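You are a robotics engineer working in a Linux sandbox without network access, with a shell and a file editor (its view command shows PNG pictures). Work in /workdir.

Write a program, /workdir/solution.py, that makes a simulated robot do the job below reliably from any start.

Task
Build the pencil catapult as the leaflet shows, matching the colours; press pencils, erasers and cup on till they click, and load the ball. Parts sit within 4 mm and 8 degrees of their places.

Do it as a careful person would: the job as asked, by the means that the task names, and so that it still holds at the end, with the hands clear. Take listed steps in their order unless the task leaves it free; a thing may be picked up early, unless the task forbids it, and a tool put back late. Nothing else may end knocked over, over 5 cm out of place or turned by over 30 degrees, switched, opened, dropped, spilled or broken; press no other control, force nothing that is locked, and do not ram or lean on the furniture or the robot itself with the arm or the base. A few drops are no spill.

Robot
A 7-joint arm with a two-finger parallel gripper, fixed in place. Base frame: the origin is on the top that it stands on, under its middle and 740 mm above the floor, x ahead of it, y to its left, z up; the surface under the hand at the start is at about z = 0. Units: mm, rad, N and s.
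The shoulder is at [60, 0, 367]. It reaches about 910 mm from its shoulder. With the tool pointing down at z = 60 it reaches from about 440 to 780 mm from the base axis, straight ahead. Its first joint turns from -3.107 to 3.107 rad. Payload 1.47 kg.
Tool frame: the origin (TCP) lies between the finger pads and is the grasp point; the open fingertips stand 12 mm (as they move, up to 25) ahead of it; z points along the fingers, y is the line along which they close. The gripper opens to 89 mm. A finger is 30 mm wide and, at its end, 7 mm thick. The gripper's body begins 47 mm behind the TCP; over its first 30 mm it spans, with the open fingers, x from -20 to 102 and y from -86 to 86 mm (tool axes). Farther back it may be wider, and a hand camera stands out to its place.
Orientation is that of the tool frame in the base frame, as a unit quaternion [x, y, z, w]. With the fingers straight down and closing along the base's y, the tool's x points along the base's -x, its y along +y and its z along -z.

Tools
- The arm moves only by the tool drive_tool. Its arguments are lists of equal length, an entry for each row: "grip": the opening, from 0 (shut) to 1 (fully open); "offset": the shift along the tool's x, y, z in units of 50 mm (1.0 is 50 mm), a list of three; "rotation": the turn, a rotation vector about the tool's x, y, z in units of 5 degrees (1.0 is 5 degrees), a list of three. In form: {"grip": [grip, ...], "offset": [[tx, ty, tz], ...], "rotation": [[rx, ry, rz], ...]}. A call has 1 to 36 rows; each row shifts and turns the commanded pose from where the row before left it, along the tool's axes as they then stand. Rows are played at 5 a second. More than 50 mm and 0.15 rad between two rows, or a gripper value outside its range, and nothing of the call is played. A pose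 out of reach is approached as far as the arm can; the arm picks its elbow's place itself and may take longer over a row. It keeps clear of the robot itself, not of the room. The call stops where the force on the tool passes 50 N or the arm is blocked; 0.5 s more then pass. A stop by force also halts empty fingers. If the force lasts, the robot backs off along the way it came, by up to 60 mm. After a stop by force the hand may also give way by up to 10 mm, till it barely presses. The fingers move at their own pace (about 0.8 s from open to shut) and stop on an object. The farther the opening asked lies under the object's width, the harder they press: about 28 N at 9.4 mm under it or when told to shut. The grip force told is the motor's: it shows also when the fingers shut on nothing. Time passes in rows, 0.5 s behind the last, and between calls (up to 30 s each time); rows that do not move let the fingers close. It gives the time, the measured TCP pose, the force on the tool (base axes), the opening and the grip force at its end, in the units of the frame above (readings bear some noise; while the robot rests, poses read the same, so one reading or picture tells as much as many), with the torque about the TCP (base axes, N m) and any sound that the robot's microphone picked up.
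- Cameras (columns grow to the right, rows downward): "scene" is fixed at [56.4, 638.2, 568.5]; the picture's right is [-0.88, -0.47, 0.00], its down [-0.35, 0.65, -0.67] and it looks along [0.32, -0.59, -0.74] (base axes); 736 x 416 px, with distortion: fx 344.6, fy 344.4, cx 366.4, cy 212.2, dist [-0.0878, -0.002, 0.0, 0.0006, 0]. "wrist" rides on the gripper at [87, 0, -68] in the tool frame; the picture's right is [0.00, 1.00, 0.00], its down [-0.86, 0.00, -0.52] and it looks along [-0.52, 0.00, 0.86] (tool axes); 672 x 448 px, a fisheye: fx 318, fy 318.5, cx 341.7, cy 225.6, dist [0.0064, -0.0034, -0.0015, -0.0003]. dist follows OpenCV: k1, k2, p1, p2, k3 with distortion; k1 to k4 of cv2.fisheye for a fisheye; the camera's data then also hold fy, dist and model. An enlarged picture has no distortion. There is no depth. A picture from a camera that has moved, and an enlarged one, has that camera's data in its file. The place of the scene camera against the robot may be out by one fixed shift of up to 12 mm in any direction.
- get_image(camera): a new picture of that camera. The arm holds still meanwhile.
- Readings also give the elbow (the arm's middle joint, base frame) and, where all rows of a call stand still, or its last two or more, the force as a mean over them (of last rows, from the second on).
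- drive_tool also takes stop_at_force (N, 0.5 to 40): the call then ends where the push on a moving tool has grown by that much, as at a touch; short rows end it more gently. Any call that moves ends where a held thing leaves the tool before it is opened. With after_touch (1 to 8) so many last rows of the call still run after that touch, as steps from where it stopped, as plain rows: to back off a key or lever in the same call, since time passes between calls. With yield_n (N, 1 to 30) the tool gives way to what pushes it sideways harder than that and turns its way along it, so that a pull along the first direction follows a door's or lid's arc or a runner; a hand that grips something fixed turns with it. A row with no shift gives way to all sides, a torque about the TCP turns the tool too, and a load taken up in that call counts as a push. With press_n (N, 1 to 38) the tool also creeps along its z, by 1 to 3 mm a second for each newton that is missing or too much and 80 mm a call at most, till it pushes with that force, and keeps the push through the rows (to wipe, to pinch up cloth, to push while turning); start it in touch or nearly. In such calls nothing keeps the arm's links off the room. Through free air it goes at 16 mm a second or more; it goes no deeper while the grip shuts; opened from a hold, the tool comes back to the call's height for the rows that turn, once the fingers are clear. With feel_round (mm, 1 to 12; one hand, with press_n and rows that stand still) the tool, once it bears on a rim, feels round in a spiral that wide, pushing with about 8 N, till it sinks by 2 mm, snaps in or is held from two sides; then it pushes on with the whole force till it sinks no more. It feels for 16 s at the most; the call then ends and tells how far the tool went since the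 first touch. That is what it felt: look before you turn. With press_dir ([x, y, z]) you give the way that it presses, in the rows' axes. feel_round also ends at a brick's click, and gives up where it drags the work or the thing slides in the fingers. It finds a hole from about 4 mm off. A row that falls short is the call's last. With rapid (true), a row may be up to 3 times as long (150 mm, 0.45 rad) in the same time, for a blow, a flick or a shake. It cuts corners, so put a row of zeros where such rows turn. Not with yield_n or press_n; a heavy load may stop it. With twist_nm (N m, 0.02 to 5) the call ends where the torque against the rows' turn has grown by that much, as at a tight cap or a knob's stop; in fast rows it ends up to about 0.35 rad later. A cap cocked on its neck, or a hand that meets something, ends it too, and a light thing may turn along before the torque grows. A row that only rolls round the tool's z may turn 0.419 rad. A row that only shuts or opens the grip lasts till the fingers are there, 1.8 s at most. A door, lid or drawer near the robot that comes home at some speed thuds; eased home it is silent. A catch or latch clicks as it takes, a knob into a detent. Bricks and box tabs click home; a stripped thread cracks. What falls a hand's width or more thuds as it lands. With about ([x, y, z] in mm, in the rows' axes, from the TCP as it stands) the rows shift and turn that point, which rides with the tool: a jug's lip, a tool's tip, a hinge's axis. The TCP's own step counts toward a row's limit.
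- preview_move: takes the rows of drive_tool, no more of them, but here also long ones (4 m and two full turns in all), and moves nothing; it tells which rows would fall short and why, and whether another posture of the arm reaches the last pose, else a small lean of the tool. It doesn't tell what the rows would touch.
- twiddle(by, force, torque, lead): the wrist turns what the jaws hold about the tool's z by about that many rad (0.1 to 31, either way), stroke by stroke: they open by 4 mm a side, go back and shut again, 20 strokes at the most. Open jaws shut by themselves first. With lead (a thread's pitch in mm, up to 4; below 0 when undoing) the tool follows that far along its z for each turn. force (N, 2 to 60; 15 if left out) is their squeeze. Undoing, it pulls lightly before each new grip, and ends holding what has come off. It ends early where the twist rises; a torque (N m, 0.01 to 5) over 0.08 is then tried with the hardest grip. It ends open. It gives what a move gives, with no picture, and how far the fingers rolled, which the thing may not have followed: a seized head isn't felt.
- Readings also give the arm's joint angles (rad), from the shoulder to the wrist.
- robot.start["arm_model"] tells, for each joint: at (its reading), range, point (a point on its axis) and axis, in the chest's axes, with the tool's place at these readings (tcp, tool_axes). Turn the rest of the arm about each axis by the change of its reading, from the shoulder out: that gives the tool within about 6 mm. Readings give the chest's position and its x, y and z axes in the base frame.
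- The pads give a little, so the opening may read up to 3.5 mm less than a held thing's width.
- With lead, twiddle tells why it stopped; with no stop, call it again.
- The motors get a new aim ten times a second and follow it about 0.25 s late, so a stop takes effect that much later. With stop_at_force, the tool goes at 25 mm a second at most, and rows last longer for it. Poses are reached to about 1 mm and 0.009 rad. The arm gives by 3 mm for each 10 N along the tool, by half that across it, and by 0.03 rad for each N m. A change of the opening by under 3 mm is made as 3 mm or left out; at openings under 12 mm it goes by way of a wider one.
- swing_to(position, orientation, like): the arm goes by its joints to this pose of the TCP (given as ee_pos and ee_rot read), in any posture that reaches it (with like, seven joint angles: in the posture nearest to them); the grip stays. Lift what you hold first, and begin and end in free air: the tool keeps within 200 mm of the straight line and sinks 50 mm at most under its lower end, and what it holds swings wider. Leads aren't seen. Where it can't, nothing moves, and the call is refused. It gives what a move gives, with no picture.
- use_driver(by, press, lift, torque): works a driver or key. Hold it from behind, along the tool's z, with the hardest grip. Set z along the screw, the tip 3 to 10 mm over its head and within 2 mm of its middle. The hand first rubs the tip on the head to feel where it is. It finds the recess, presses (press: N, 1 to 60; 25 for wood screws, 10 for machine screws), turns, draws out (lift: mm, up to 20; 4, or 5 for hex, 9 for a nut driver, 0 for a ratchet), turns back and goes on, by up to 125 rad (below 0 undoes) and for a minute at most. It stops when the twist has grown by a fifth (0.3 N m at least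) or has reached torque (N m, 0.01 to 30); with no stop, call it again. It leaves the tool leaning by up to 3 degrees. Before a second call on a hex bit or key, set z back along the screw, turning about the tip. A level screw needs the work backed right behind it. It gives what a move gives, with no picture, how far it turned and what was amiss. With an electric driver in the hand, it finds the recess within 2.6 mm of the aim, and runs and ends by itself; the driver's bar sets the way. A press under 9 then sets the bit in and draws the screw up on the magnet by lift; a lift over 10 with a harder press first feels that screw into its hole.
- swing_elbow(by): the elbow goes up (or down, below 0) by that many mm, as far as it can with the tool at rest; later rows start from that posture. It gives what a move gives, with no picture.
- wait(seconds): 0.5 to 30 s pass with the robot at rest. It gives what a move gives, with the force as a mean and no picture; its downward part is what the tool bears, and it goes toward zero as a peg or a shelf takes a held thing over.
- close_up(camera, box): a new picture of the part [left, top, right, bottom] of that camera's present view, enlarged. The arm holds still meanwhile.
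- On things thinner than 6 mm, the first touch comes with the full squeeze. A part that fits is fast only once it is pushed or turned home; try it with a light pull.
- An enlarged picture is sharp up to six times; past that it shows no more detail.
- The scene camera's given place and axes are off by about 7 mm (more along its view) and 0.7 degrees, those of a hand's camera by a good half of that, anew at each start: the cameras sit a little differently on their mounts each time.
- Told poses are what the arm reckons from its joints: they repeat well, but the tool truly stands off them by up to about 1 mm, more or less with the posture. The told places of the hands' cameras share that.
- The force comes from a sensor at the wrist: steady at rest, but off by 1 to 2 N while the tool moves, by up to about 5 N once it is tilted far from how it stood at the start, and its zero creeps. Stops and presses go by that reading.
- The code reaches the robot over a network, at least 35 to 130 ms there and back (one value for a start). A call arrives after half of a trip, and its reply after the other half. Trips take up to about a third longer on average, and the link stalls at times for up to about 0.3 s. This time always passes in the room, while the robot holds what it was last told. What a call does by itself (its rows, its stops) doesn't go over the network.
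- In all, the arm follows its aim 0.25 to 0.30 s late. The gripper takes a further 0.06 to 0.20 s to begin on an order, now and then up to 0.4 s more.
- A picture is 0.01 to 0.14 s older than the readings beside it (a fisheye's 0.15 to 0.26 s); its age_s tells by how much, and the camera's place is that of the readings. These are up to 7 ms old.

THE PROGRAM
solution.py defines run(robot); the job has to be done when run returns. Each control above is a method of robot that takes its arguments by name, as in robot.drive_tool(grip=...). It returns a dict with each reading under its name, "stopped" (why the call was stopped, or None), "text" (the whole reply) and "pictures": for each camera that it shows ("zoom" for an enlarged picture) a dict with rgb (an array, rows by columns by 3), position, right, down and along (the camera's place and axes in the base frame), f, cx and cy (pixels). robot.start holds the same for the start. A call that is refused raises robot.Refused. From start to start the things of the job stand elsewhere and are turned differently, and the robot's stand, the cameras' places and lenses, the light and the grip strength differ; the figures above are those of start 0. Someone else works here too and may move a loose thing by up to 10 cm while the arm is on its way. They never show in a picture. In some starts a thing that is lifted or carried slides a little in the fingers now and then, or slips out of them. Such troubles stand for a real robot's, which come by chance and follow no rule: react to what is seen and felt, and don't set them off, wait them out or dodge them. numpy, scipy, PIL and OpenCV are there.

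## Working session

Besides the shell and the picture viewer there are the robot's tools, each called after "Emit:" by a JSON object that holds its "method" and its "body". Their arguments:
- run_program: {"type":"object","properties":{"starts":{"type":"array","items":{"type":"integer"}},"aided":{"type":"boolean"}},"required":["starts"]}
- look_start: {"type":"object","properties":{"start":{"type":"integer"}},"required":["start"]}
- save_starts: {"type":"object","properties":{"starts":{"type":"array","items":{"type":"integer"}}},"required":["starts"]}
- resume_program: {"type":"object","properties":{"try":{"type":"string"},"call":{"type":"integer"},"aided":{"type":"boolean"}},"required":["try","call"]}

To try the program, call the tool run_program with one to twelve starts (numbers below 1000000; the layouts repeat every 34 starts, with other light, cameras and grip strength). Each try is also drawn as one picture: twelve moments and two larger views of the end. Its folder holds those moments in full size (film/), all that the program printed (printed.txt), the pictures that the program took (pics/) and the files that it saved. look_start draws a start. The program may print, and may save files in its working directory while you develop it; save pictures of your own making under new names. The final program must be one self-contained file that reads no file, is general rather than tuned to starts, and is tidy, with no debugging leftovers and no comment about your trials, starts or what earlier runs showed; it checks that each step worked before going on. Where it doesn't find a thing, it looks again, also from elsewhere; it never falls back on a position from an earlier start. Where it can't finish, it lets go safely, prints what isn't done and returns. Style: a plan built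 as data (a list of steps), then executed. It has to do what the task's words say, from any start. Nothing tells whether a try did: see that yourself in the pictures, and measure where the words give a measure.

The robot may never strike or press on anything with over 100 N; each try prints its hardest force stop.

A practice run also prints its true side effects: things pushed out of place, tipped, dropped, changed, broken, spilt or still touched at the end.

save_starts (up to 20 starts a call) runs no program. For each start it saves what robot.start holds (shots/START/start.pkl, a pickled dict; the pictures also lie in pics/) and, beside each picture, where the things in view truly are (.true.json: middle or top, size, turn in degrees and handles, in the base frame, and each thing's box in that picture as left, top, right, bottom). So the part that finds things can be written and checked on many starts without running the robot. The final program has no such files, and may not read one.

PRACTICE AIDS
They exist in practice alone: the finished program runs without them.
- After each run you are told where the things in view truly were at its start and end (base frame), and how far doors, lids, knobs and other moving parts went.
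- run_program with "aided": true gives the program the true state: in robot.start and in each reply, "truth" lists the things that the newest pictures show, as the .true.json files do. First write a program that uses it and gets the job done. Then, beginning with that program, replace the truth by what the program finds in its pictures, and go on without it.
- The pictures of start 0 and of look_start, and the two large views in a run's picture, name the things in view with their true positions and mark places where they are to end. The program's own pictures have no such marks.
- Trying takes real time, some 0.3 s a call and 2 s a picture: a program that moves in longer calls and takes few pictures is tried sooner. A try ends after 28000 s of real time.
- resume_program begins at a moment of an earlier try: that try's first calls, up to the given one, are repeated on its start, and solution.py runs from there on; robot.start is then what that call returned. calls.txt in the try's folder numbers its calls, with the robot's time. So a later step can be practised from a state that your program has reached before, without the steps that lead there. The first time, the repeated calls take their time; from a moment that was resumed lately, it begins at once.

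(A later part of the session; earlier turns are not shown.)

```bash
cd /workdir; ls; ls src dev; wc -l src/*
```

```text
__pycache__
build.sh
dev
mk.sh
pics
runs
shots
solution.py
src
start0
tmp
dev:
common.py
detect.py
ed.py
fits.py
lg.sh
main.py
measure.py
offline.py
plantest.py
refit.py
show.py
survey.py
x1.py

src:
10_geometry.py
20_kit.py
25_shapes.py
30_hand.py
35_view.py
37_fit.py
38_search.py
40_arm.py
50_plan.py
55_scene.py
60_build.py
  175 src/10_geometry.py
   36 src/20_kit.py
  165 src/25_shapes.py
  135 src/30_hand.py
  185 src/35_view.py
  180 src/37_fit.py
  106 src/38_search.py
  258 src/40_arm.py
  221 src/50_plan.py
  146 src/55_scene.py
  349 src/60_build.py
 1956 total
```

```bash
cd /workdir; cat src/60_build*
```

```text
# ---------------------------------------------------------------------------------------- the plan

@dataclass(eq=False)
class Step:
    """One part of one of the leaflet's steps.

    goal: where the part ends. mouth: the height at which it meets the work. join: how it goes on.
    mate: a shape and its pose in the work, to take aim by.
    """
    number: int
    shape: Shape
    where: str
    goal: np.ndarray
    mouth: float
    join: str
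    mate: tuple = None
    thing: Thing = None

    @property
    def goals(self):
        """Where the hand may let go of the part, as (pose, cost)."""
        return [(shifted(self.goal, drop * UP), drop / 5) for drop in ((7, 10, 14) if self.join == 'lay' else (0,))]

    def __str__(self):
        return f'step {self.number}, {self.shape.name} {self.where}'


ALONG = turn(UP, 90)
PENCIL_FOOT, TUBE_FOOT, BLOCK_FOOT, AXLE, KEEPER_FOOT, ERASER_FOOT = 14.2, 28.7, 64.3, 76.5, 81.8, 92.3
ARM_SEAT = frame((0, -25, AXLE), ALONG)
CUP_SEAT = frame(apply(ARM_SEAT, ARM_PEG))
PAIRS = {'on blue and green': 36, 'on yellow and red': -36}
PLAN = (
    [Step(2, PENCIL[colour], 'in its socket', frame((x, y, PENCIL_FOOT)), BASE_TOP, 'press',
          (RING[colour], frame((x, y, BASE_TOP)))) for colour, (x, y) in SOCKETS.items()]
    + [Step(3, TUBE, f'on the {colour} pencil', frame((x, y, TUBE_FOOT)), PENCIL_TIP, 'slide')
       for colour, (x, y) in SOCKETS.items()]
    + [Step(4, BLOCK, pair, frame((x, -25, BLOCK_FOOT), ALONG), PENCIL_TIP, 'slide') for pair, x in PAIRS.items()]
    + [Step(5, THROWER, 'in the notches', ARM_SEAT, KEEPER_FOOT, 'slide')]
    + [Step(6, KEEPER, pair, frame((x, -25, KEEPER_FOOT), ALONG), PENCIL_TIP, 'slide') for pair, x in PAIRS.items()]
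    + [Step(7, ERASER[colour], 'on its pencil', frame((x, y, ERASER_FOOT)), PENCIL_TIP, 'press')
       for colour, (x, y) in SOCKETS.items()]
    + [Step(8, CUP, "on the arm's peg", CUP_SEAT, CUP_SEAT[2, 3] + 7, 'press', (THROWER, ARM_SEAT)),
       Step(9, BALL, 'in the cup', shifted(CUP_SEAT, 18.3 * UP), CUP_SEAT[2, 3] + 20, 'lay', (CUP, CUP_SEAT))])


# ------------------------------------------------------------------------------------ doing the work

def least_change(shape, old, new):
    """The motion that takes a shape from one pose to another, leaving out any turn that does not show."""
    if not shape.round:
        return new @ inverse(old)
    axes = np.eye(3) if shape is BALL else swing_onto(old[:3, 2], new[:3, 2])
    return frame(apply(new, shape.middle) - axes @ apply(old, shape.middle), axes)


class Builder:
    """Carries out the steps."""
    ATTEMPTS = 6

    def __init__(self, arm, scene):
        self.arm, self.scene = arm, scene
        self.thing = self.held = self.width = self.free_force = None

    # -- getting a part into the hand

    def choose(self, step):
        """The next Transfer toward a step's goal."""
        scene = self.scene
        loose = [thing for thing in scene.things if thing.shape is step.shape and not thing.fitted]
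        for thing in scene.missing():
            if thing in loose or thing.last_place is not None:
                scene.find(thing)
        loose.sort(key=lambda thing: norm(thing.place - step.goal[:3, 3]))
        for thing in loose:
            transfer = plan_transfer(scene.space(thing), thing, step.goals)
            if transfer:
                transfer.last = True
                return transfer
        for thing in loose:
            transfer = plan_regrip(scene.space(thing), thing, step.goals, scene.free_spots(thing))
            if transfer:
                return transfer
        for thing in loose:
            thing.lose()
        raise Trouble(f'no hold serves for the {step.shape.name}')

    def look_down_at(self, thing, stop):
        """Two close views of a thing, the second from where the hand starts down to it."""
        arm, space = self.arm, self.scene.space()
        for side, up in ((60, 35), (-60, 35), (40, 15), (-40, 15), (0, 0)):
            aside = shifted(stop.above, side * unit(stop.above[:3, 1] * [1, 1, 0]) + up * UP)
            joints = space.follow(aside, stop.joints)
            if joints is not None and (not side or space.hand_gap(aside, stop.opening) > 8 and space.arm_gap(joints) > 8
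                                       and space.is_free(joints, stop.joints)):
                break
        space.travel(aside, joints)
        arm.set_grip(stop.opening)
        first = arm.close_up(apply(thing.pose, thing.shape.corners))
        if arm.line(stop.above, rest=1):
            raise Trouble('the hand met something')
        self.scene.check(arm.picture(), thing)
        return [first, arm.close_up(apply(thing.pose, thing.shape.corners))]

    def pick_up(self, transfer):
        """Measures a thing and takes it; False if what was seen calls for a new plan."""
        arm, scene, thing, pick, width = self.arm, self.scene, transfer.thing, transfer.pick, transfer.width
        before, lost = thing.pose, len(scene.missing())
        scene.measure(thing, self.look_down_at(thing, pick))
        change = least_change(thing.shape, before, thing.pose)
        tool = change @ pick.tool
        if (len(scene.missing()) > lost or norm(tool[:3, 3] - pick.tool[:3, 3]) > 5 or norm(rotvec(change[:3, :3])) > 0.12
                or scene.space(thing).hand_gap(tool, pick.opening) < 0.2):
            return False
        above = shifted(tool, pick.above[:3, 3] - pick.tool[:3, 3])
        if arm.line(above) or arm.line(tool, stop_at_force=6):
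            arm.line(above)
            raise Trouble(f'the fingers met something beside the {thing.shape.name}')
        off = inverse(arm.pose) @ tool
        arm.set_grip(width - 14)
        if not width - 7 < arm.opening < width + 2.5:
            arm.set_grip(pick.opening)
            arm.line(above)
            raise Trouble(f'the {thing.shape.name} was not gripped')
        self.thing, self.width = thing, width
        self.held = frame(off[:3, 3] * [1, 0, 1]) @ inverse(pick.tool) @ pick.part
        arm.load = apply(self.held, thing.shape.skin)
        thing.lose()
        if arm.line(shifted(tool, unit(above[:3, 3] - tool[:3, 3]) * 22), stop_at_force=20) or arm.line(above):
            raise Trouble(f'the {thing.shape.name} did not come up')
        self.feel_hold()
        return True

    def fetch(self, step):
        """Gets a part into the hand in a hold that serves for the step; gives the Stop at its goal."""
        for _ in range(8):
            transfer = self.choose(step)
            if self.pick_up(transfer):
                if transfer.last:
                    return transfer.place
                self.set_down(transfer.place)
        raise Trouble(f'the {step.shape.name} cannot be brought into a good hold')

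    # -- carrying it

    def feel_hold(self):
        arm, thing = self.arm, self.thing
        thing.last_place = apply(arm.pose @ self.held, thing.shape.middle)
        if arm.opening < self.width - 7.5:
            self.thing = arm.load = None
            raise Trouble(f'the {thing.shape.name} slipped out of the fingers')

    def measure_hold(self):
        """Measures how the thing sits in the fingers."""
        arm, shape = self.arm, self.thing.shape
        self.feel_hold()
        if arm.opening < self.width - 1.5:
            shape = shape.squeezed((arm.opening + 0.5) / self.width)
        pose, screens = arm.pose @ self.held, self.scene.screens()
        view = arm.close_up(apply(pose, shape.corners))
        pivot = arm.pose @ frame((0, 0, 14))
        fit = fit_shape(shape, pose, [view], screens, (2, 1.2, 0.8), (0.6, 0.3, 0.6, 0.5, 1.5, 0.5), pivot)
        loose = fit_shape(shape, pose, [view], screens, (8, 5, 3, 1.5, 0.8), (4, 0.3, 4, 0.5, 10, 0.5), pivot)
        if loose.support > fit.support + 0.12:
            fit = loose
        self.held = inverse(arm.pose) @ fit.pose

    def carry_to(self, stop):
        """Carries the held thing to over a Stop; gives the tool's pose that puts it there."""
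        arm, shape = self.arm, self.thing.shape
        self.scene.space().travel(stop.above, stop.joints)
        arm.pause()
        self.measure_hold()
        return least_change(shape, arm.pose @ self.held, stop.part) @ arm.pose

    def sight(self, shape, pose):
        """How far a shape in the work is seen to lie from its pose, sideways."""
        arm, scene = self.arm, self.scene
        mate = [thing for thing in scene.things if thing.shape is shape]
        start = mate[0].pose if mate else pose
        held = [solid.moved(arm.pose @ self.held) for solid in self.thing.shape.solids]
        spot = apply(arm.pose @ self.held, self.thing.shape.middle) * [1, 1, 0] + pose[2, 3] * UP
        view = arm.close_up(spot + circle(24, 0, 8))
        fit = fit_shape(shape, start, [view], Obstacles(scene.solids(*mate) + held), (3, 1.5, 0.8),
                        (1.5, 1.5, 0.05, 0.05, 0.05, 0.3), frame(spot))
        seen = fit.pose if fit.support > 0.5 and fit.count > 12 else start
        return (apply(seen @ inverse(pose), spot) - spot) * [1, 1, 0] if not shape.round else (seen - pose)[:3, 3] * [1, 1, 0]

    # -- putting it on

    @property
    def push(self):
        """The force of the work on the hand."""
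        return self.arm.force - self.free_force

    def hover(self, tool, height):
        """Comes down to a height over a pose; gives the pose to aim at, trimmed by the error that the arm shows."""
        arm = self.arm
        if arm.line(shifted(tool, (height + 10) * UP)) or arm.line(shifted(tool, height * UP), rest=2, stop_at_force=6):
            raise Trouble('the hand met something on its way in')
        self.free_force = arm.force
        return shifted(tool, np.clip(tool[:3, 3] - arm.pose[:3, 3], -2, 2) * [0.6, 0.6, 0])

    def bear_down(self, limit, floor, done):
        """Pushes down in short steps, giving way sideways, till done(), a force, or the tool's lowest height."""
        arm = self.arm
        for _ in range(16):
            sideways = np.clip(0.3 * self.push, -1.5, 1.5) * [1, 1, 0]
            arm.line(shifted(arm.commanded, sideways - (3.5 if self.push[2] < 8 < limit / 2 else 2.2) * UP), rest=2)
            if done():
                return True
            if self.push[2] > limit or arm.pose[2, 3] < floor:
                break
        return False

    def ease_off(self):
        self.arm.line(self.arm.pose)

    def slide(self, tool, height, short=2.2):
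        """Lowers the held part to its seat, or that much short of it, and works it free where it catches."""
        arm, clicks = self.arm, self.arm.clicks
        aim, seat = self.hover(tool, height), tool[2, 3] + short
        for _ in range(5):
            arm.line(shifted(aim, -1.5 * UP), stop_at_force=4)
            caught = arm.pose[2, 3]
            if caught < seat or arm.clicks > clicks:
                return
            if not self.bear_down(9, seat, lambda: arm.pose[2, 3] < caught - 2 and self.push[2] < 3):
                self.ease_off()
                if arm.pose[2, 3] < seat or arm.clicks > clicks:
                    return
                arm.feel_round(4, 9)
            aim = shifted(aim, (arm.commanded[:3, 3] - aim[:3, 3]) * [1, 1, 0])
        raise Trouble(f'the {self.thing.shape.name} jammed')

    def press(self, tool, height):
        arm, clicks = self.arm, self.arm.clicks
        self.slide(tool, height, min(6, height / 2 - 0.7))
        if arm.clicks == clicks:
            self.bear_down(32, tool[2, 3] - 6, lambda: arm.clicks > clicks)
        self.ease_off()

    def lay(self, tool, _):
        self.hover(tool, 0)

    def let_go(self, stop):
        arm, thing = self.arm, self.thing
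        self.feel_hold()
        thing.pose = arm.pose @ self.held
        arm.set_grip(stop.opening)
        self.thing = arm.load = None
        arm.line(shifted(arm.pose, stop.above[:3, 3] - stop.tool[:3, 3]), step=20, rest=1)

    def set_down(self, stop):
        aim = self.hover(self.carry_to(stop), 5)
        if self.arm.line(shifted(aim, -3 * UP), step=2, stop_at_force=3):
            self.ease_off()
        self.let_go(stop)

    def tamp(self, step):
        """Presses a part home with the fingertips."""
        arm, shape, clicks = self.arm, step.shape, self.arm.clicks
        top = shape.corners[:, 2].max() + fingertip(shape.crown)
        hold = frame((0, 0 if shape.crown else 2.5, top), pointing_down(0))
        stop = plan_stop(self.scene.space(step.thing), shape, hold, shape.crown, [(step.thing.pose, 0)], 0)
        if stop is None:
            raise Trouble(f'the fingertips cannot get at the {shape.name}')
        self.scene.space().travel(stop.above, stop.joints)
        arm.set_grip(shape.crown)
        arm.line(shifted(self.hover(stop.tool, 8), -12 * UP), stop_at_force=4)
        self.bear_down(38, stop.tool[2, 3] - 14, lambda: arm.clicks > clicks)
        arm.line(stop.above, step=20, rest=1)

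    # -- checking and trying again

    def is_in_place(self, step, goal):
        """Looks at a part in the work, from where the hand is and if need be from two other sides."""
        arm, shape, thing, sights = self.arm, step.shape, step.thing, []
        corners, screens = apply(goal, shape.corners), self.scene.screens(thing)
        for _ in range(3):
            if sights:
                self.scene.space().look_at(corners[::max(1, len(corners) // 12)], 190, lambda _, sight: (
                    abs(angle(sight, -UP) - 42) / 10 + sum(3 * np.exp(-(angle(sight, s) / 40) ** 2) for s in sights)))
            view = arm.close_up(corners)
            sights.append(goal[:3, 3] - view.eye)
            fit = fit_shape(shape, goal, [view], screens, (4, 2, 1.2, 0.8), (0.8, 0.8, 3, 1, 1, 1))
            if fit.support > 0.5 and fit.count > 15 and norm(apply(fit.pose - goal + np.eye(4), shape.middle) - shape.middle) < 3:
                thing.pose = fit.pose
                return True
        return False

    def install(self, step):
        arm, scene = self.arm, self.scene
        stop = self.fetch(step) if self.thing is None else self.stop_with_hold(step.goals)
        step.thing, tool = self.thing, self.carry_to(stop)
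        shift = self.sight(*step.mate) if step.mate else np.zeros(3)
        if scene.space().hand_gap(shifted(tool, shift), self.width) < -0.5:
            raise Trouble(f'the {step.shape.name} has slid too far in the fingers')
        bottom, clicks = apply(stop.part, step.shape.corners)[:, 2].min(), arm.clicks
        getattr(self, step.join)(shifted(tool, shift), step.mouth + 3 - bottom)
        self.let_go(stop)
        goal = shifted(step.goal, shift)
        if step.join == 'press' and arm.clicks == clicks:
            step.thing.pose = goal
            self.tamp(step)
        if not self.is_in_place(step, goal):
            step.thing.lose()
            raise Trouble(f'the {step.shape.name} is not in its place')
        step.thing.fitted = True

    def stop_with_hold(self, goals):
        stop = plan_stop(self.scene.space(), self.thing.shape, inverse(self.held), self.width, goals)
        if stop is None:
            raise Trouble(f'the {self.thing.shape.name} cannot be put there in this hold')
        return stop

    def put_aside(self):
        shape = self.thing.shape
        self.set_down(self.stop_with_hold([(pose, 0) for spot in self.scene.free_spots(self.thing)
                                           for group in rest_poses(shape, spot) for pose in group]))

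    def rise(self):
        """Lifts the hand, and what it holds, straight up out of the work."""
        arm = self.arm
        low = apply(arm.pose, slab((-15, 15), (-20, 20), [25]) if arm.load is None else arm.load)
        lack = (PENCIL_TIP + 22 if over_work(low) else 58) - low[:, 2].min()
        if lack > 5 and arm.line(shifted(arm.pose, lack * UP), stop_at_force=12):
            raise Trouble('the hand cannot rise')

    def recover(self, keep_hold):
        """Gets the hand clear after a failed attempt."""
        with contextlib.suppress(Trouble):
            self.rise()
            if self.thing is not None:
                self.feel_hold()
                if not keep_hold:
                    self.measure_hold()
                    self.put_aside()

    def carry_out(self, step):
        for attempt in range(self.ATTEMPTS):
            try:
                return self.install(step)
            except Trouble as trouble:
                last = trouble
                self.recover(keep_hold=attempt % 2 == 0)
        raise last
```

```bash
cd /workdir; cat src/10_geometry.py src/20_kit.py src/25_shapes.py
```

```text
"""Builds the pencil catapult of the leaflet.

The program finds the kit by its four coloured sockets, calibrates the hand camera on them and
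maps the loose parts. It then works through PLAN: each part is measured, gripped, measured again
in the hand, fitted, and checked. Lengths are mm. Poses are 4 x 4 matrices in the kit's frame:
origin on the table under the middle of the base, x toward the leaflet, y toward the arm's post.
"""
import contextlib
import functools
import itertools
import re
from dataclasses import dataclass, replace

import cv2
import numpy as np
from scipy.optimize import least_squares
from scipy.spatial.transform import Rotation

EX, EY, UP = np.eye(3)


class Trouble(Exception):
    """An attempt did not work out."""


# ---------------------------------------------------------------------------------- geometry

def frame(place=(0, 0, 0), axes=np.eye(3)):
    pose = np.eye(4)
    pose[:3, :3], pose[:3, 3] = axes, place
    return pose


def turn(axis, degrees):
    return Rotation.from_rotvec(unit(axis) * np.radians(degrees)).as_matrix()


def unit(v):
    v = np.asarray(v, float)
    return v / np.maximum(np.linalg.norm(v, axis=-1, keepdims=True), 1e-9)


def norm(v):
    return np.linalg.norm(v, axis=-1)


def apply(pose, points):
    return np.asarray(points, float) @ pose[:3, :3].T + pose[:3, 3]


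def inverse(pose):
    return frame(-pose[:3, :3].T @ pose[:3, 3], pose[:3, :3].T)


def shifted(pose, by):
    return frame(pose[:3, 3] + by, pose[:3, :3])


def nudge(six):
    """The pose of a shift (mm) and a rotation vector (rad)."""
    return frame(six[:3], Rotation.from_rotvec(six[3:]).as_matrix())


def rotvec(axes):
    return Rotation.from_matrix(axes).as_rotvec()


def angle(a, b):
    return np.degrees(np.arccos(np.clip(unit(a) @ unit(b), -1, 1)))


def swing_onto(a, b):
    """The least rotation that takes direction a to direction b."""
    normal = np.cross(a, b)
    if norm(normal) < 1e-6:
        normal = np.cross(a, EX if abs(a[0]) < 0.9 else EY)
    return turn(normal, angle(a, b))


def pointing_down(yaw, tilt=0):
    """Tool axes with the camera toward yaw; a tilt above 0 leans the hand away from the camera."""
    return turn(UP, yaw) @ np.diag([1., -1, -1]) @ turn(EY, tilt)


def circle(radius, z, count=32, x=0, y=0):
    a = np.linspace(0, 2 * np.pi, count, endpoint=False)
    return np.c_[x + radius * np.cos(a), y + radius * np.sin(a), np.full(count, float(z))]


@dataclass
class Solid:
    """A box whose upright edges may be rounded, up to a cylinder."""
    pose: np.ndarray
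    half: np.ndarray
    rounding: float = 0
    colour: str = ''

    def moved(self, pose):
        return Solid(pose @ self.pose, self.half, self.rounding, self.colour)

    def grown(self, by):
        return Solid(self.pose, self.half + by, self.rounding and self.rounding + by, self.colour)

    def skin(self, spacing):
        """Points on the surface."""
        ticks = [np.linspace(-h, h, int(np.ceil(2 * h / spacing)) + 1) for h in self.half]
        grid = np.stack(np.meshgrid(*ticks), -1).reshape(-1, 3)
        grid = grid[(abs(grid) >= self.half - 1e-6).any(1)]
        if self.rounding:
            core = np.clip(grid[:, :2], self.rounding - self.half[:2], self.half[:2] - self.rounding)
            rest = grid[:, :2] - core
            grid[:, :2] = core + unit(rest) * abs(rest).max(1, keepdims=True)
        return apply(self.pose, grid)


def box(x, y, z, colour='', rounding=0):
    span = np.sort([x, y, z], 1).astype(float)
    return Solid(frame(span.mean(1)), (span[:, 1] - span[:, 0]) / 2, rounding, colour)


def rod(x, y, radius, z, colour=''):
    return box((x - radius, x + radius), (y - radius, y + radius), z, colour, radius)


class Obstacles:
    """A set of solids that answers distance and line-of-sight questions."""

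    def __init__(self, solids):
        self.solids = list(solids)
        back = np.array([inverse(s.pose) for s in self.solids])
        self.axes, self.origin = back[:, :3, :3], back[:, :3, 3]
        self.half = np.array([s.half for s in self.solids])
        self.rounding = np.array([s.rounding for s in self.solids], float)

    def local(self, points, some=slice(None)):
        return points @ self.axes[some].transpose(0, 2, 1) + self.origin[some, None]

    def distances(self, points, some=slice(None)):
        """Signed distances, solids by points."""
        over = abs(self.local(points, some)) - self.half[some, None]
        rounding = self.rounding[some, None]
        x, y, z = over[..., 0] + rounding, over[..., 1] + rounding, over[..., 2]
        side = np.hypot(np.maximum(x, 0), np.maximum(y, 0)) + np.minimum(np.maximum(x, y), 0) - rounding
        return np.hypot(np.maximum(side, 0), np.maximum(z, 0)) + np.minimum(np.maximum(side, z), 0)

    def nearest(self, points):
        """For each of many points, the distance to the nearest solid, if that is under 15."""
        gaps = np.full(len(points), 15.)
        for k, solid in enumerate(self.solids):
            extent = abs(solid.pose[:3, :3]) @ solid.half + 15
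            some = np.flatnonzero(abs(points[:, 1] - solid.pose[1, 3]) < extent[1])
            some = some[(abs(points[some] - solid.pose[:3, 3]) < extent).all(1)]
            gaps[some] = np.minimum(gaps[some], self.distances(points[some], [k])[0])
        return gaps

    def clearance(self, points, radii=0., enough=15.):
        """The least gap between the solids and a cluster of balls, up to enough."""
        middle = points.mean(0)
        extent = (norm(points - middle) + radii).max()
        near = np.flatnonzero(self.distances(middle[None])[:, 0] < extent + enough)
        return min(enough, (self.distances(points, near) - radii).min()) if len(near) else enough

    def free_share(self, eye, points):
        """How much of the way from the eye to each point is free."""
        start = self.local(eye[None])
        way = self.local(points) - start
        way[abs(way) < 1e-9] = 1e-9
        a, b = (-self.half[:, None] - start) / way, (self.half[:, None] - start) / way
        enter, leave = np.minimum(a, b).max(2), np.maximum(a, b).min(2)
        return np.where((enter < leave) & (leave > 0), enter, 1).min(0, initial=1)

    def hides(self, eye, points, short=1.5):
        return self.free_share(eye, points + unit(eye - points) * short) < 1


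# ------------------------------------------------------------------ the kit and its surroundings

TRAY_TOP, BASE_TOP, PENCIL_TIP = 11, 28, 118
SOCKETS = {'blue': (36, -53), 'green': (36, 3), 'yellow': (-36, -53), 'red': (-36, 3)}
RING_RADIUS = 13.85
HOLDERS = {'blue': (95, 240), 'green': (95, -240), 'yellow': (95, -180), 'red': (95, 180)}
PEGS = [(x, s * y) for x, y in ((85, 300), (30, 300), (-130, 180), (-130, 240)) for s in (1, -1)]
FLOORS = [box((-900, 360), (-600, 630), (-40, 0)),
          box((-169, 129.5), (-349, 349), (0, TRAY_TOP)),
          box((-60, 60), (-110, 110), (TRAY_TOP, BASE_TOP), 'wood')]
RESTS = ([box((-65, -35), (s * y - 5, s * y + 5), (TRAY_TOP, 19)) for y in (191, 219) for s in (1, -1)]
         + [box((-132, -102), (y - 5, y + 5), (TRAY_TOP, 23.3)) for y in (-64.5, 64.5)]
         + [box((-71, 71), y, (TRAY_TOP, 21)) for y in ((-121, -78), (-12, 12), (78, 121))])
NEST = [box((-14, 14), (9.5, 14), (0, 4)).moved(frame((-65, -299, TRAY_TOP), turn(UP, yaw))) for yaw in range(0, 360, 90)]
FIXTURES = (RESTS + NEST + [box((-16, 16), (74, 95), (BASE_TOP, 72))]
            + [box((x - 13, x + 13), (y - 13, y + 13), (TRAY_TOP, 30.5)) for x, y in HOLDERS.values()]
            + [rod(x, y, 5, (TRAY_TOP, 23)) for x, y in PEGS])
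LEAFLET = box((0, 3), (-212, 212), (0, 300), 'any').moved(frame((154, 0, 0), turn(EY, 28)))
BIN = box((-74, 207), (-580, -384), (0, 90), rounding=15)
ROOM = [LEAFLET, BIN, box((175, 340), (-200, 200), (0, 20)),
        box((360, 500), (-900, 900), (0, 1500)), box((-900, 500), (630, 800), (0, 1500))]
STAND = [box((-200, 141), (-132, 217), (74, 100), 'any'), rod(20, 0, 125, (0, 74), 'any'),
         rod(60, 0, 64, (100, 125), 'any'), rod(60, 0, 50, (125, 250), 'any'),
         rod(60, 0, 70, (250, 430), 'any'), rod(-95, 168, 50, (100, 1200), 'any')]


def over_work(points):
    """Whether any of the points is over the base's sockets or its post."""
    return bool(((abs(points[:, 0]) < 55) & (abs(points[:, 1] - 15) < 90)).any())


def floor_height(points):
    return np.max([(s.pose[2, 3] + s.half[2]) * (abs(points[..., :2] - s.pose[:2, 3]) <= s.half[:2]).all(-1)
                   for s in FLOORS], 0)


# -------------------------------------------------------------------------------------- the parts

@dataclass
class Grip:
    """A way to grip. The fingers close along the pose's y on a line along its z, within span.

    reaches: how far the pads may stand out beyond that line; None lays it across their middle.
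    """
    pose: np.ndarray
    width: float
    span: tuple
    reaches: tuple


@dataclass
class Rim:
    """An edge on a level face that looks up (side 1) or down (-1), with the colour on its left as seen."""
    path: np.ndarray
    side: int
    colour: str


def round_rim(radius, z, side, colour, x=0):
    """The edge of a disc, or with a radius below 0, of a hole."""
    loop = circle(abs(radius), z, x=x)[::int(-side * np.sign(radius))]
    return Rim(np.vstack([loop, loop[:1]]), side, colour)


@dataclass(eq=False)
class Shape:
    """A kind of part, upright in its own frame.

    hulls: its convex pieces, as (corners, colour). rims: its Rims. solids: the room it takes.
    spins: in how many turns about z it looks the same. reversible: whether it does so upside down.
    tips: whether it also rests steadily when tipped over about its y.
    crown: for a push fit, the opening at which the fingertips can press on its top.
    """
    name: str
    colour: str
    hulls: list
    rims: list
    solids: list
    grips: list
    spins: int = 24
    reversible: bool = False
    tips: bool = True
    crown: float = 0

    def __post_init__(self):
        self.corners = np.vstack([corners for corners, _ in self.hulls])
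        self.middle = (self.corners.min(0) + self.corners.max(0)) / 2
        self.skin = np.vstack([solid.skin(4) for solid in self.solids])
        self.core = np.vstack([solid.grown(-2).skin(4) for solid in self.solids])
        self.round = self.spins > 2

    def squeezed(self, share):
        """The shape as it looks when pressed to a share of its width along y."""
        return replace(self, hulls=[(corners * [1, share, 1], colour) for corners, colour in self.hulls],
                       rims=[replace(rim, path=rim.path * [1, share, 1]) for rim in self.rims])

    def about_middle(self, axes):
        return frame(self.middle - axes @ self.middle, axes)

    def variants(self, pose):
        """The poses that look like the given one; a round part's first has its y level."""
        if self.round and abs(pose[2, 2]) < 0.999:
            pose = pose @ frame(axes=turn(UP, np.degrees(np.arctan2(pose[2, 1], pose[2, 0]))))
        flips = [np.eye(3), turn(EX, 180)][:1 + self.reversible]
        return [pose @ self.about_middle(turn(UP, 360 * k / self.spins) @ flip)
                for k in range(self.spins) for flip in flips]


def turned(*profile, x=0):
    return np.vstack([circle(radius, z, x=x) for radius, z in profile])


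def slab(x, y, z):
    return np.array(list(itertools.product(x, y, z)), float)


def lengthwise(z):
    return frame((0, 0, z), turn(EY, 90))


def sleeve_grips(width, span, height):
    """Across a short cylinder, or else from end to end."""
    return [Grip(frame(), width, span, (None, 7, 4.5)),
            Grip(frame((0, 0, height / 2), turn(EX, 90)), height, (-7, 7), (7, 5))]


def pencil(colour):
    hulls = [(turned((5.35, 0), (5.35, 87.8)), colour), (turned((5, 87.8), (2.6, 97.2)), 'cork'),
             (turned((2.6, 97.2), (1.1, 103.2)), colour)]
    solids = [rod(0, 0, 5.4, (0, 92)), rod(0, 0, 3.8, (92, 98)), rod(0, 0, 2.2, (98, 103.5))]
    return Shape(f'{colour} pencil', colour, hulls, [], solids, [Grip(frame(), 10.4, (38, 87), (None, 4))])


def eraser(colour):
    hulls = [(turned((8.45, 0), (8.45, 28.5), (4, 36.5)), colour)]
    solids = [rod(0, 0, 8.3, (0, 31)), rod(0, 0, 6, (31, 36.5))]
    return Shape(f'{colour} eraser', colour, hulls, [round_rim(-5.8, 0, -1, colour)], solids,
                 sleeve_grips(16.4, (3, 28), 36.5))


def bar(name, colour, height, pieces, grips, reversible):
    rims = [round_rim(-6.1, z, side, colour, x) for x in (-28, 28) for z, side in ((0, -1), (height, 1))]
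    if len(pieces) > 1:
        rims += [Rim(slab([-4.3 * s], (10 * s, -10 * s), [height]), 1, colour) for s in (1, -1)]
    return Shape(name, colour, [(slab(x, (-11, 11), z), colour) for x, z in pieces], rims,
                 [box((-43, 43), (-11, 11), (0, height))], grips, 2, reversible, tips=height > 12)


def throwing_arm():
    beam, hub = ((-74.6, 123.3), (-8, 8), (-4.2, 4.6)), ((-8.7, 8.7), (-22.8, 22.8), (-6.1, 6.1))
    hulls = [(slab(*beam), 'wood'), (slab(*hub), 'wood'), (turned((11.1, 4.6), (11.1, 8.1), x=-63.3), 'red'),
             (turned((3.7, -50.5), (3.7, 50.5)) @ turn(EX, 90).T, 'yellow')]
    solids = [box(*beam), box(*hub), box((-3.7, 3.7), (-52, 52), (-3.7, 3.7)),
              rod(-63.3, 0, 11.1, (4.6, 8.1)), rod(ARM_PEG[0], 0, 3.1, (4.6, 11.4))]
    return Shape('throwing arm', 'wood', hulls, [round_rim(11.1, 8.1, 1, 'red', -63.3)], solids,
                 [Grip(lengthwise(3), 16, (12, 66), (9, 6.5))], 1, tips=False)


ARM_PEG = np.array([109.4, 0, 4.6])
PENCIL, ERASER = ({colour: make(colour) for colour in SOCKETS} for make in (pencil, eraser))
TUBE = Shape('tube', 'black', [(turned((8.85, 0), (8.85, 35.6)), 'black')],
             [round_rim(6.1, 0.5, -1, 'bore'), round_rim(6.1, 35.1, 1, 'bore')], [rod(0, 0, 8.8, (0, 35.6))],
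             sleeve_grips(17.4, (3, 35), 35.6), reversible=True)
BLOCK = bar('block', 'wood', 17.5, [((-43, -4.3), (0, 17.5)), ((4.3, 43), (0, 17.5)), ((-4.3, 4.3), (0, 8.5))],
            [Grip(lengthwise(12), 22, (-43.5, 43.5), (9, 6, 3)),
             Grip(lengthwise(8.75) @ frame(axes=turn(UP, 90)), 17.5, (-43.5, 43.5), (8,))], False)
KEEPER = bar('keeper', 'white', 8, [((-43, 43), (0, 8))],
             [Grip(lengthwise(6.5), 22, (-43.5, 43.5), (4.5,)),
              Grip(lengthwise(4) @ frame(axes=turn(UP, 90)), 8, (-43.5, 43.5), (8,))], True)
THROWER = throwing_arm()
CUP = Shape('cup', 'orange', [(turned((15.9, 0), (15.9, 20)), 'orange')],
            [round_rim(-13.5, 20, 1, 'orange'), round_rim(-3.4, 0, -1, 'orange')], [rod(0, 0, 16, (0, 20))],
            [Grip(frame(), 31.8, (4, 19), (None, 9))], crown=22)
BALL = Shape('ball', 'cork', [(turned(*(11.3 * circle(1, 0, 24)[:13, 1::-1])), 'cork')], [],
             [rod(0, 0, 7, (-11, 11)), rod(0, 0, 11, (-6, 6))], [Grip(frame(), 22.4, (-5, 4), (None, 7))],
             tips=False)

RING = {colour: Shape(f'{colour} socket', colour, [(turned((RING_RADIUS, -0.1), (RING_RADIUS, 0)), colour)], [],
                      [rod(0, 0, RING_RADIUS, (-5, 0))], []) for colour in SOCKETS}


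@dataclass(eq=False)
class Thing:
    """A part in the room. Its pose is None while its place is not known."""
    shape: Shape
    pose: np.ndarray = None
    last_place: np.ndarray = None
    fitted: bool = False

    @property
    def place(self):
        return self.last_place if self.pose is None else apply(self.pose, self.shape.middle)

    @property
    def solids(self):
        return [] if self.pose is None else [solid.moved(self.pose) for solid in self.shape.solids]

    def lose(self):
        self.last_place, self.pose, self.fitted = self.place, None, False
```

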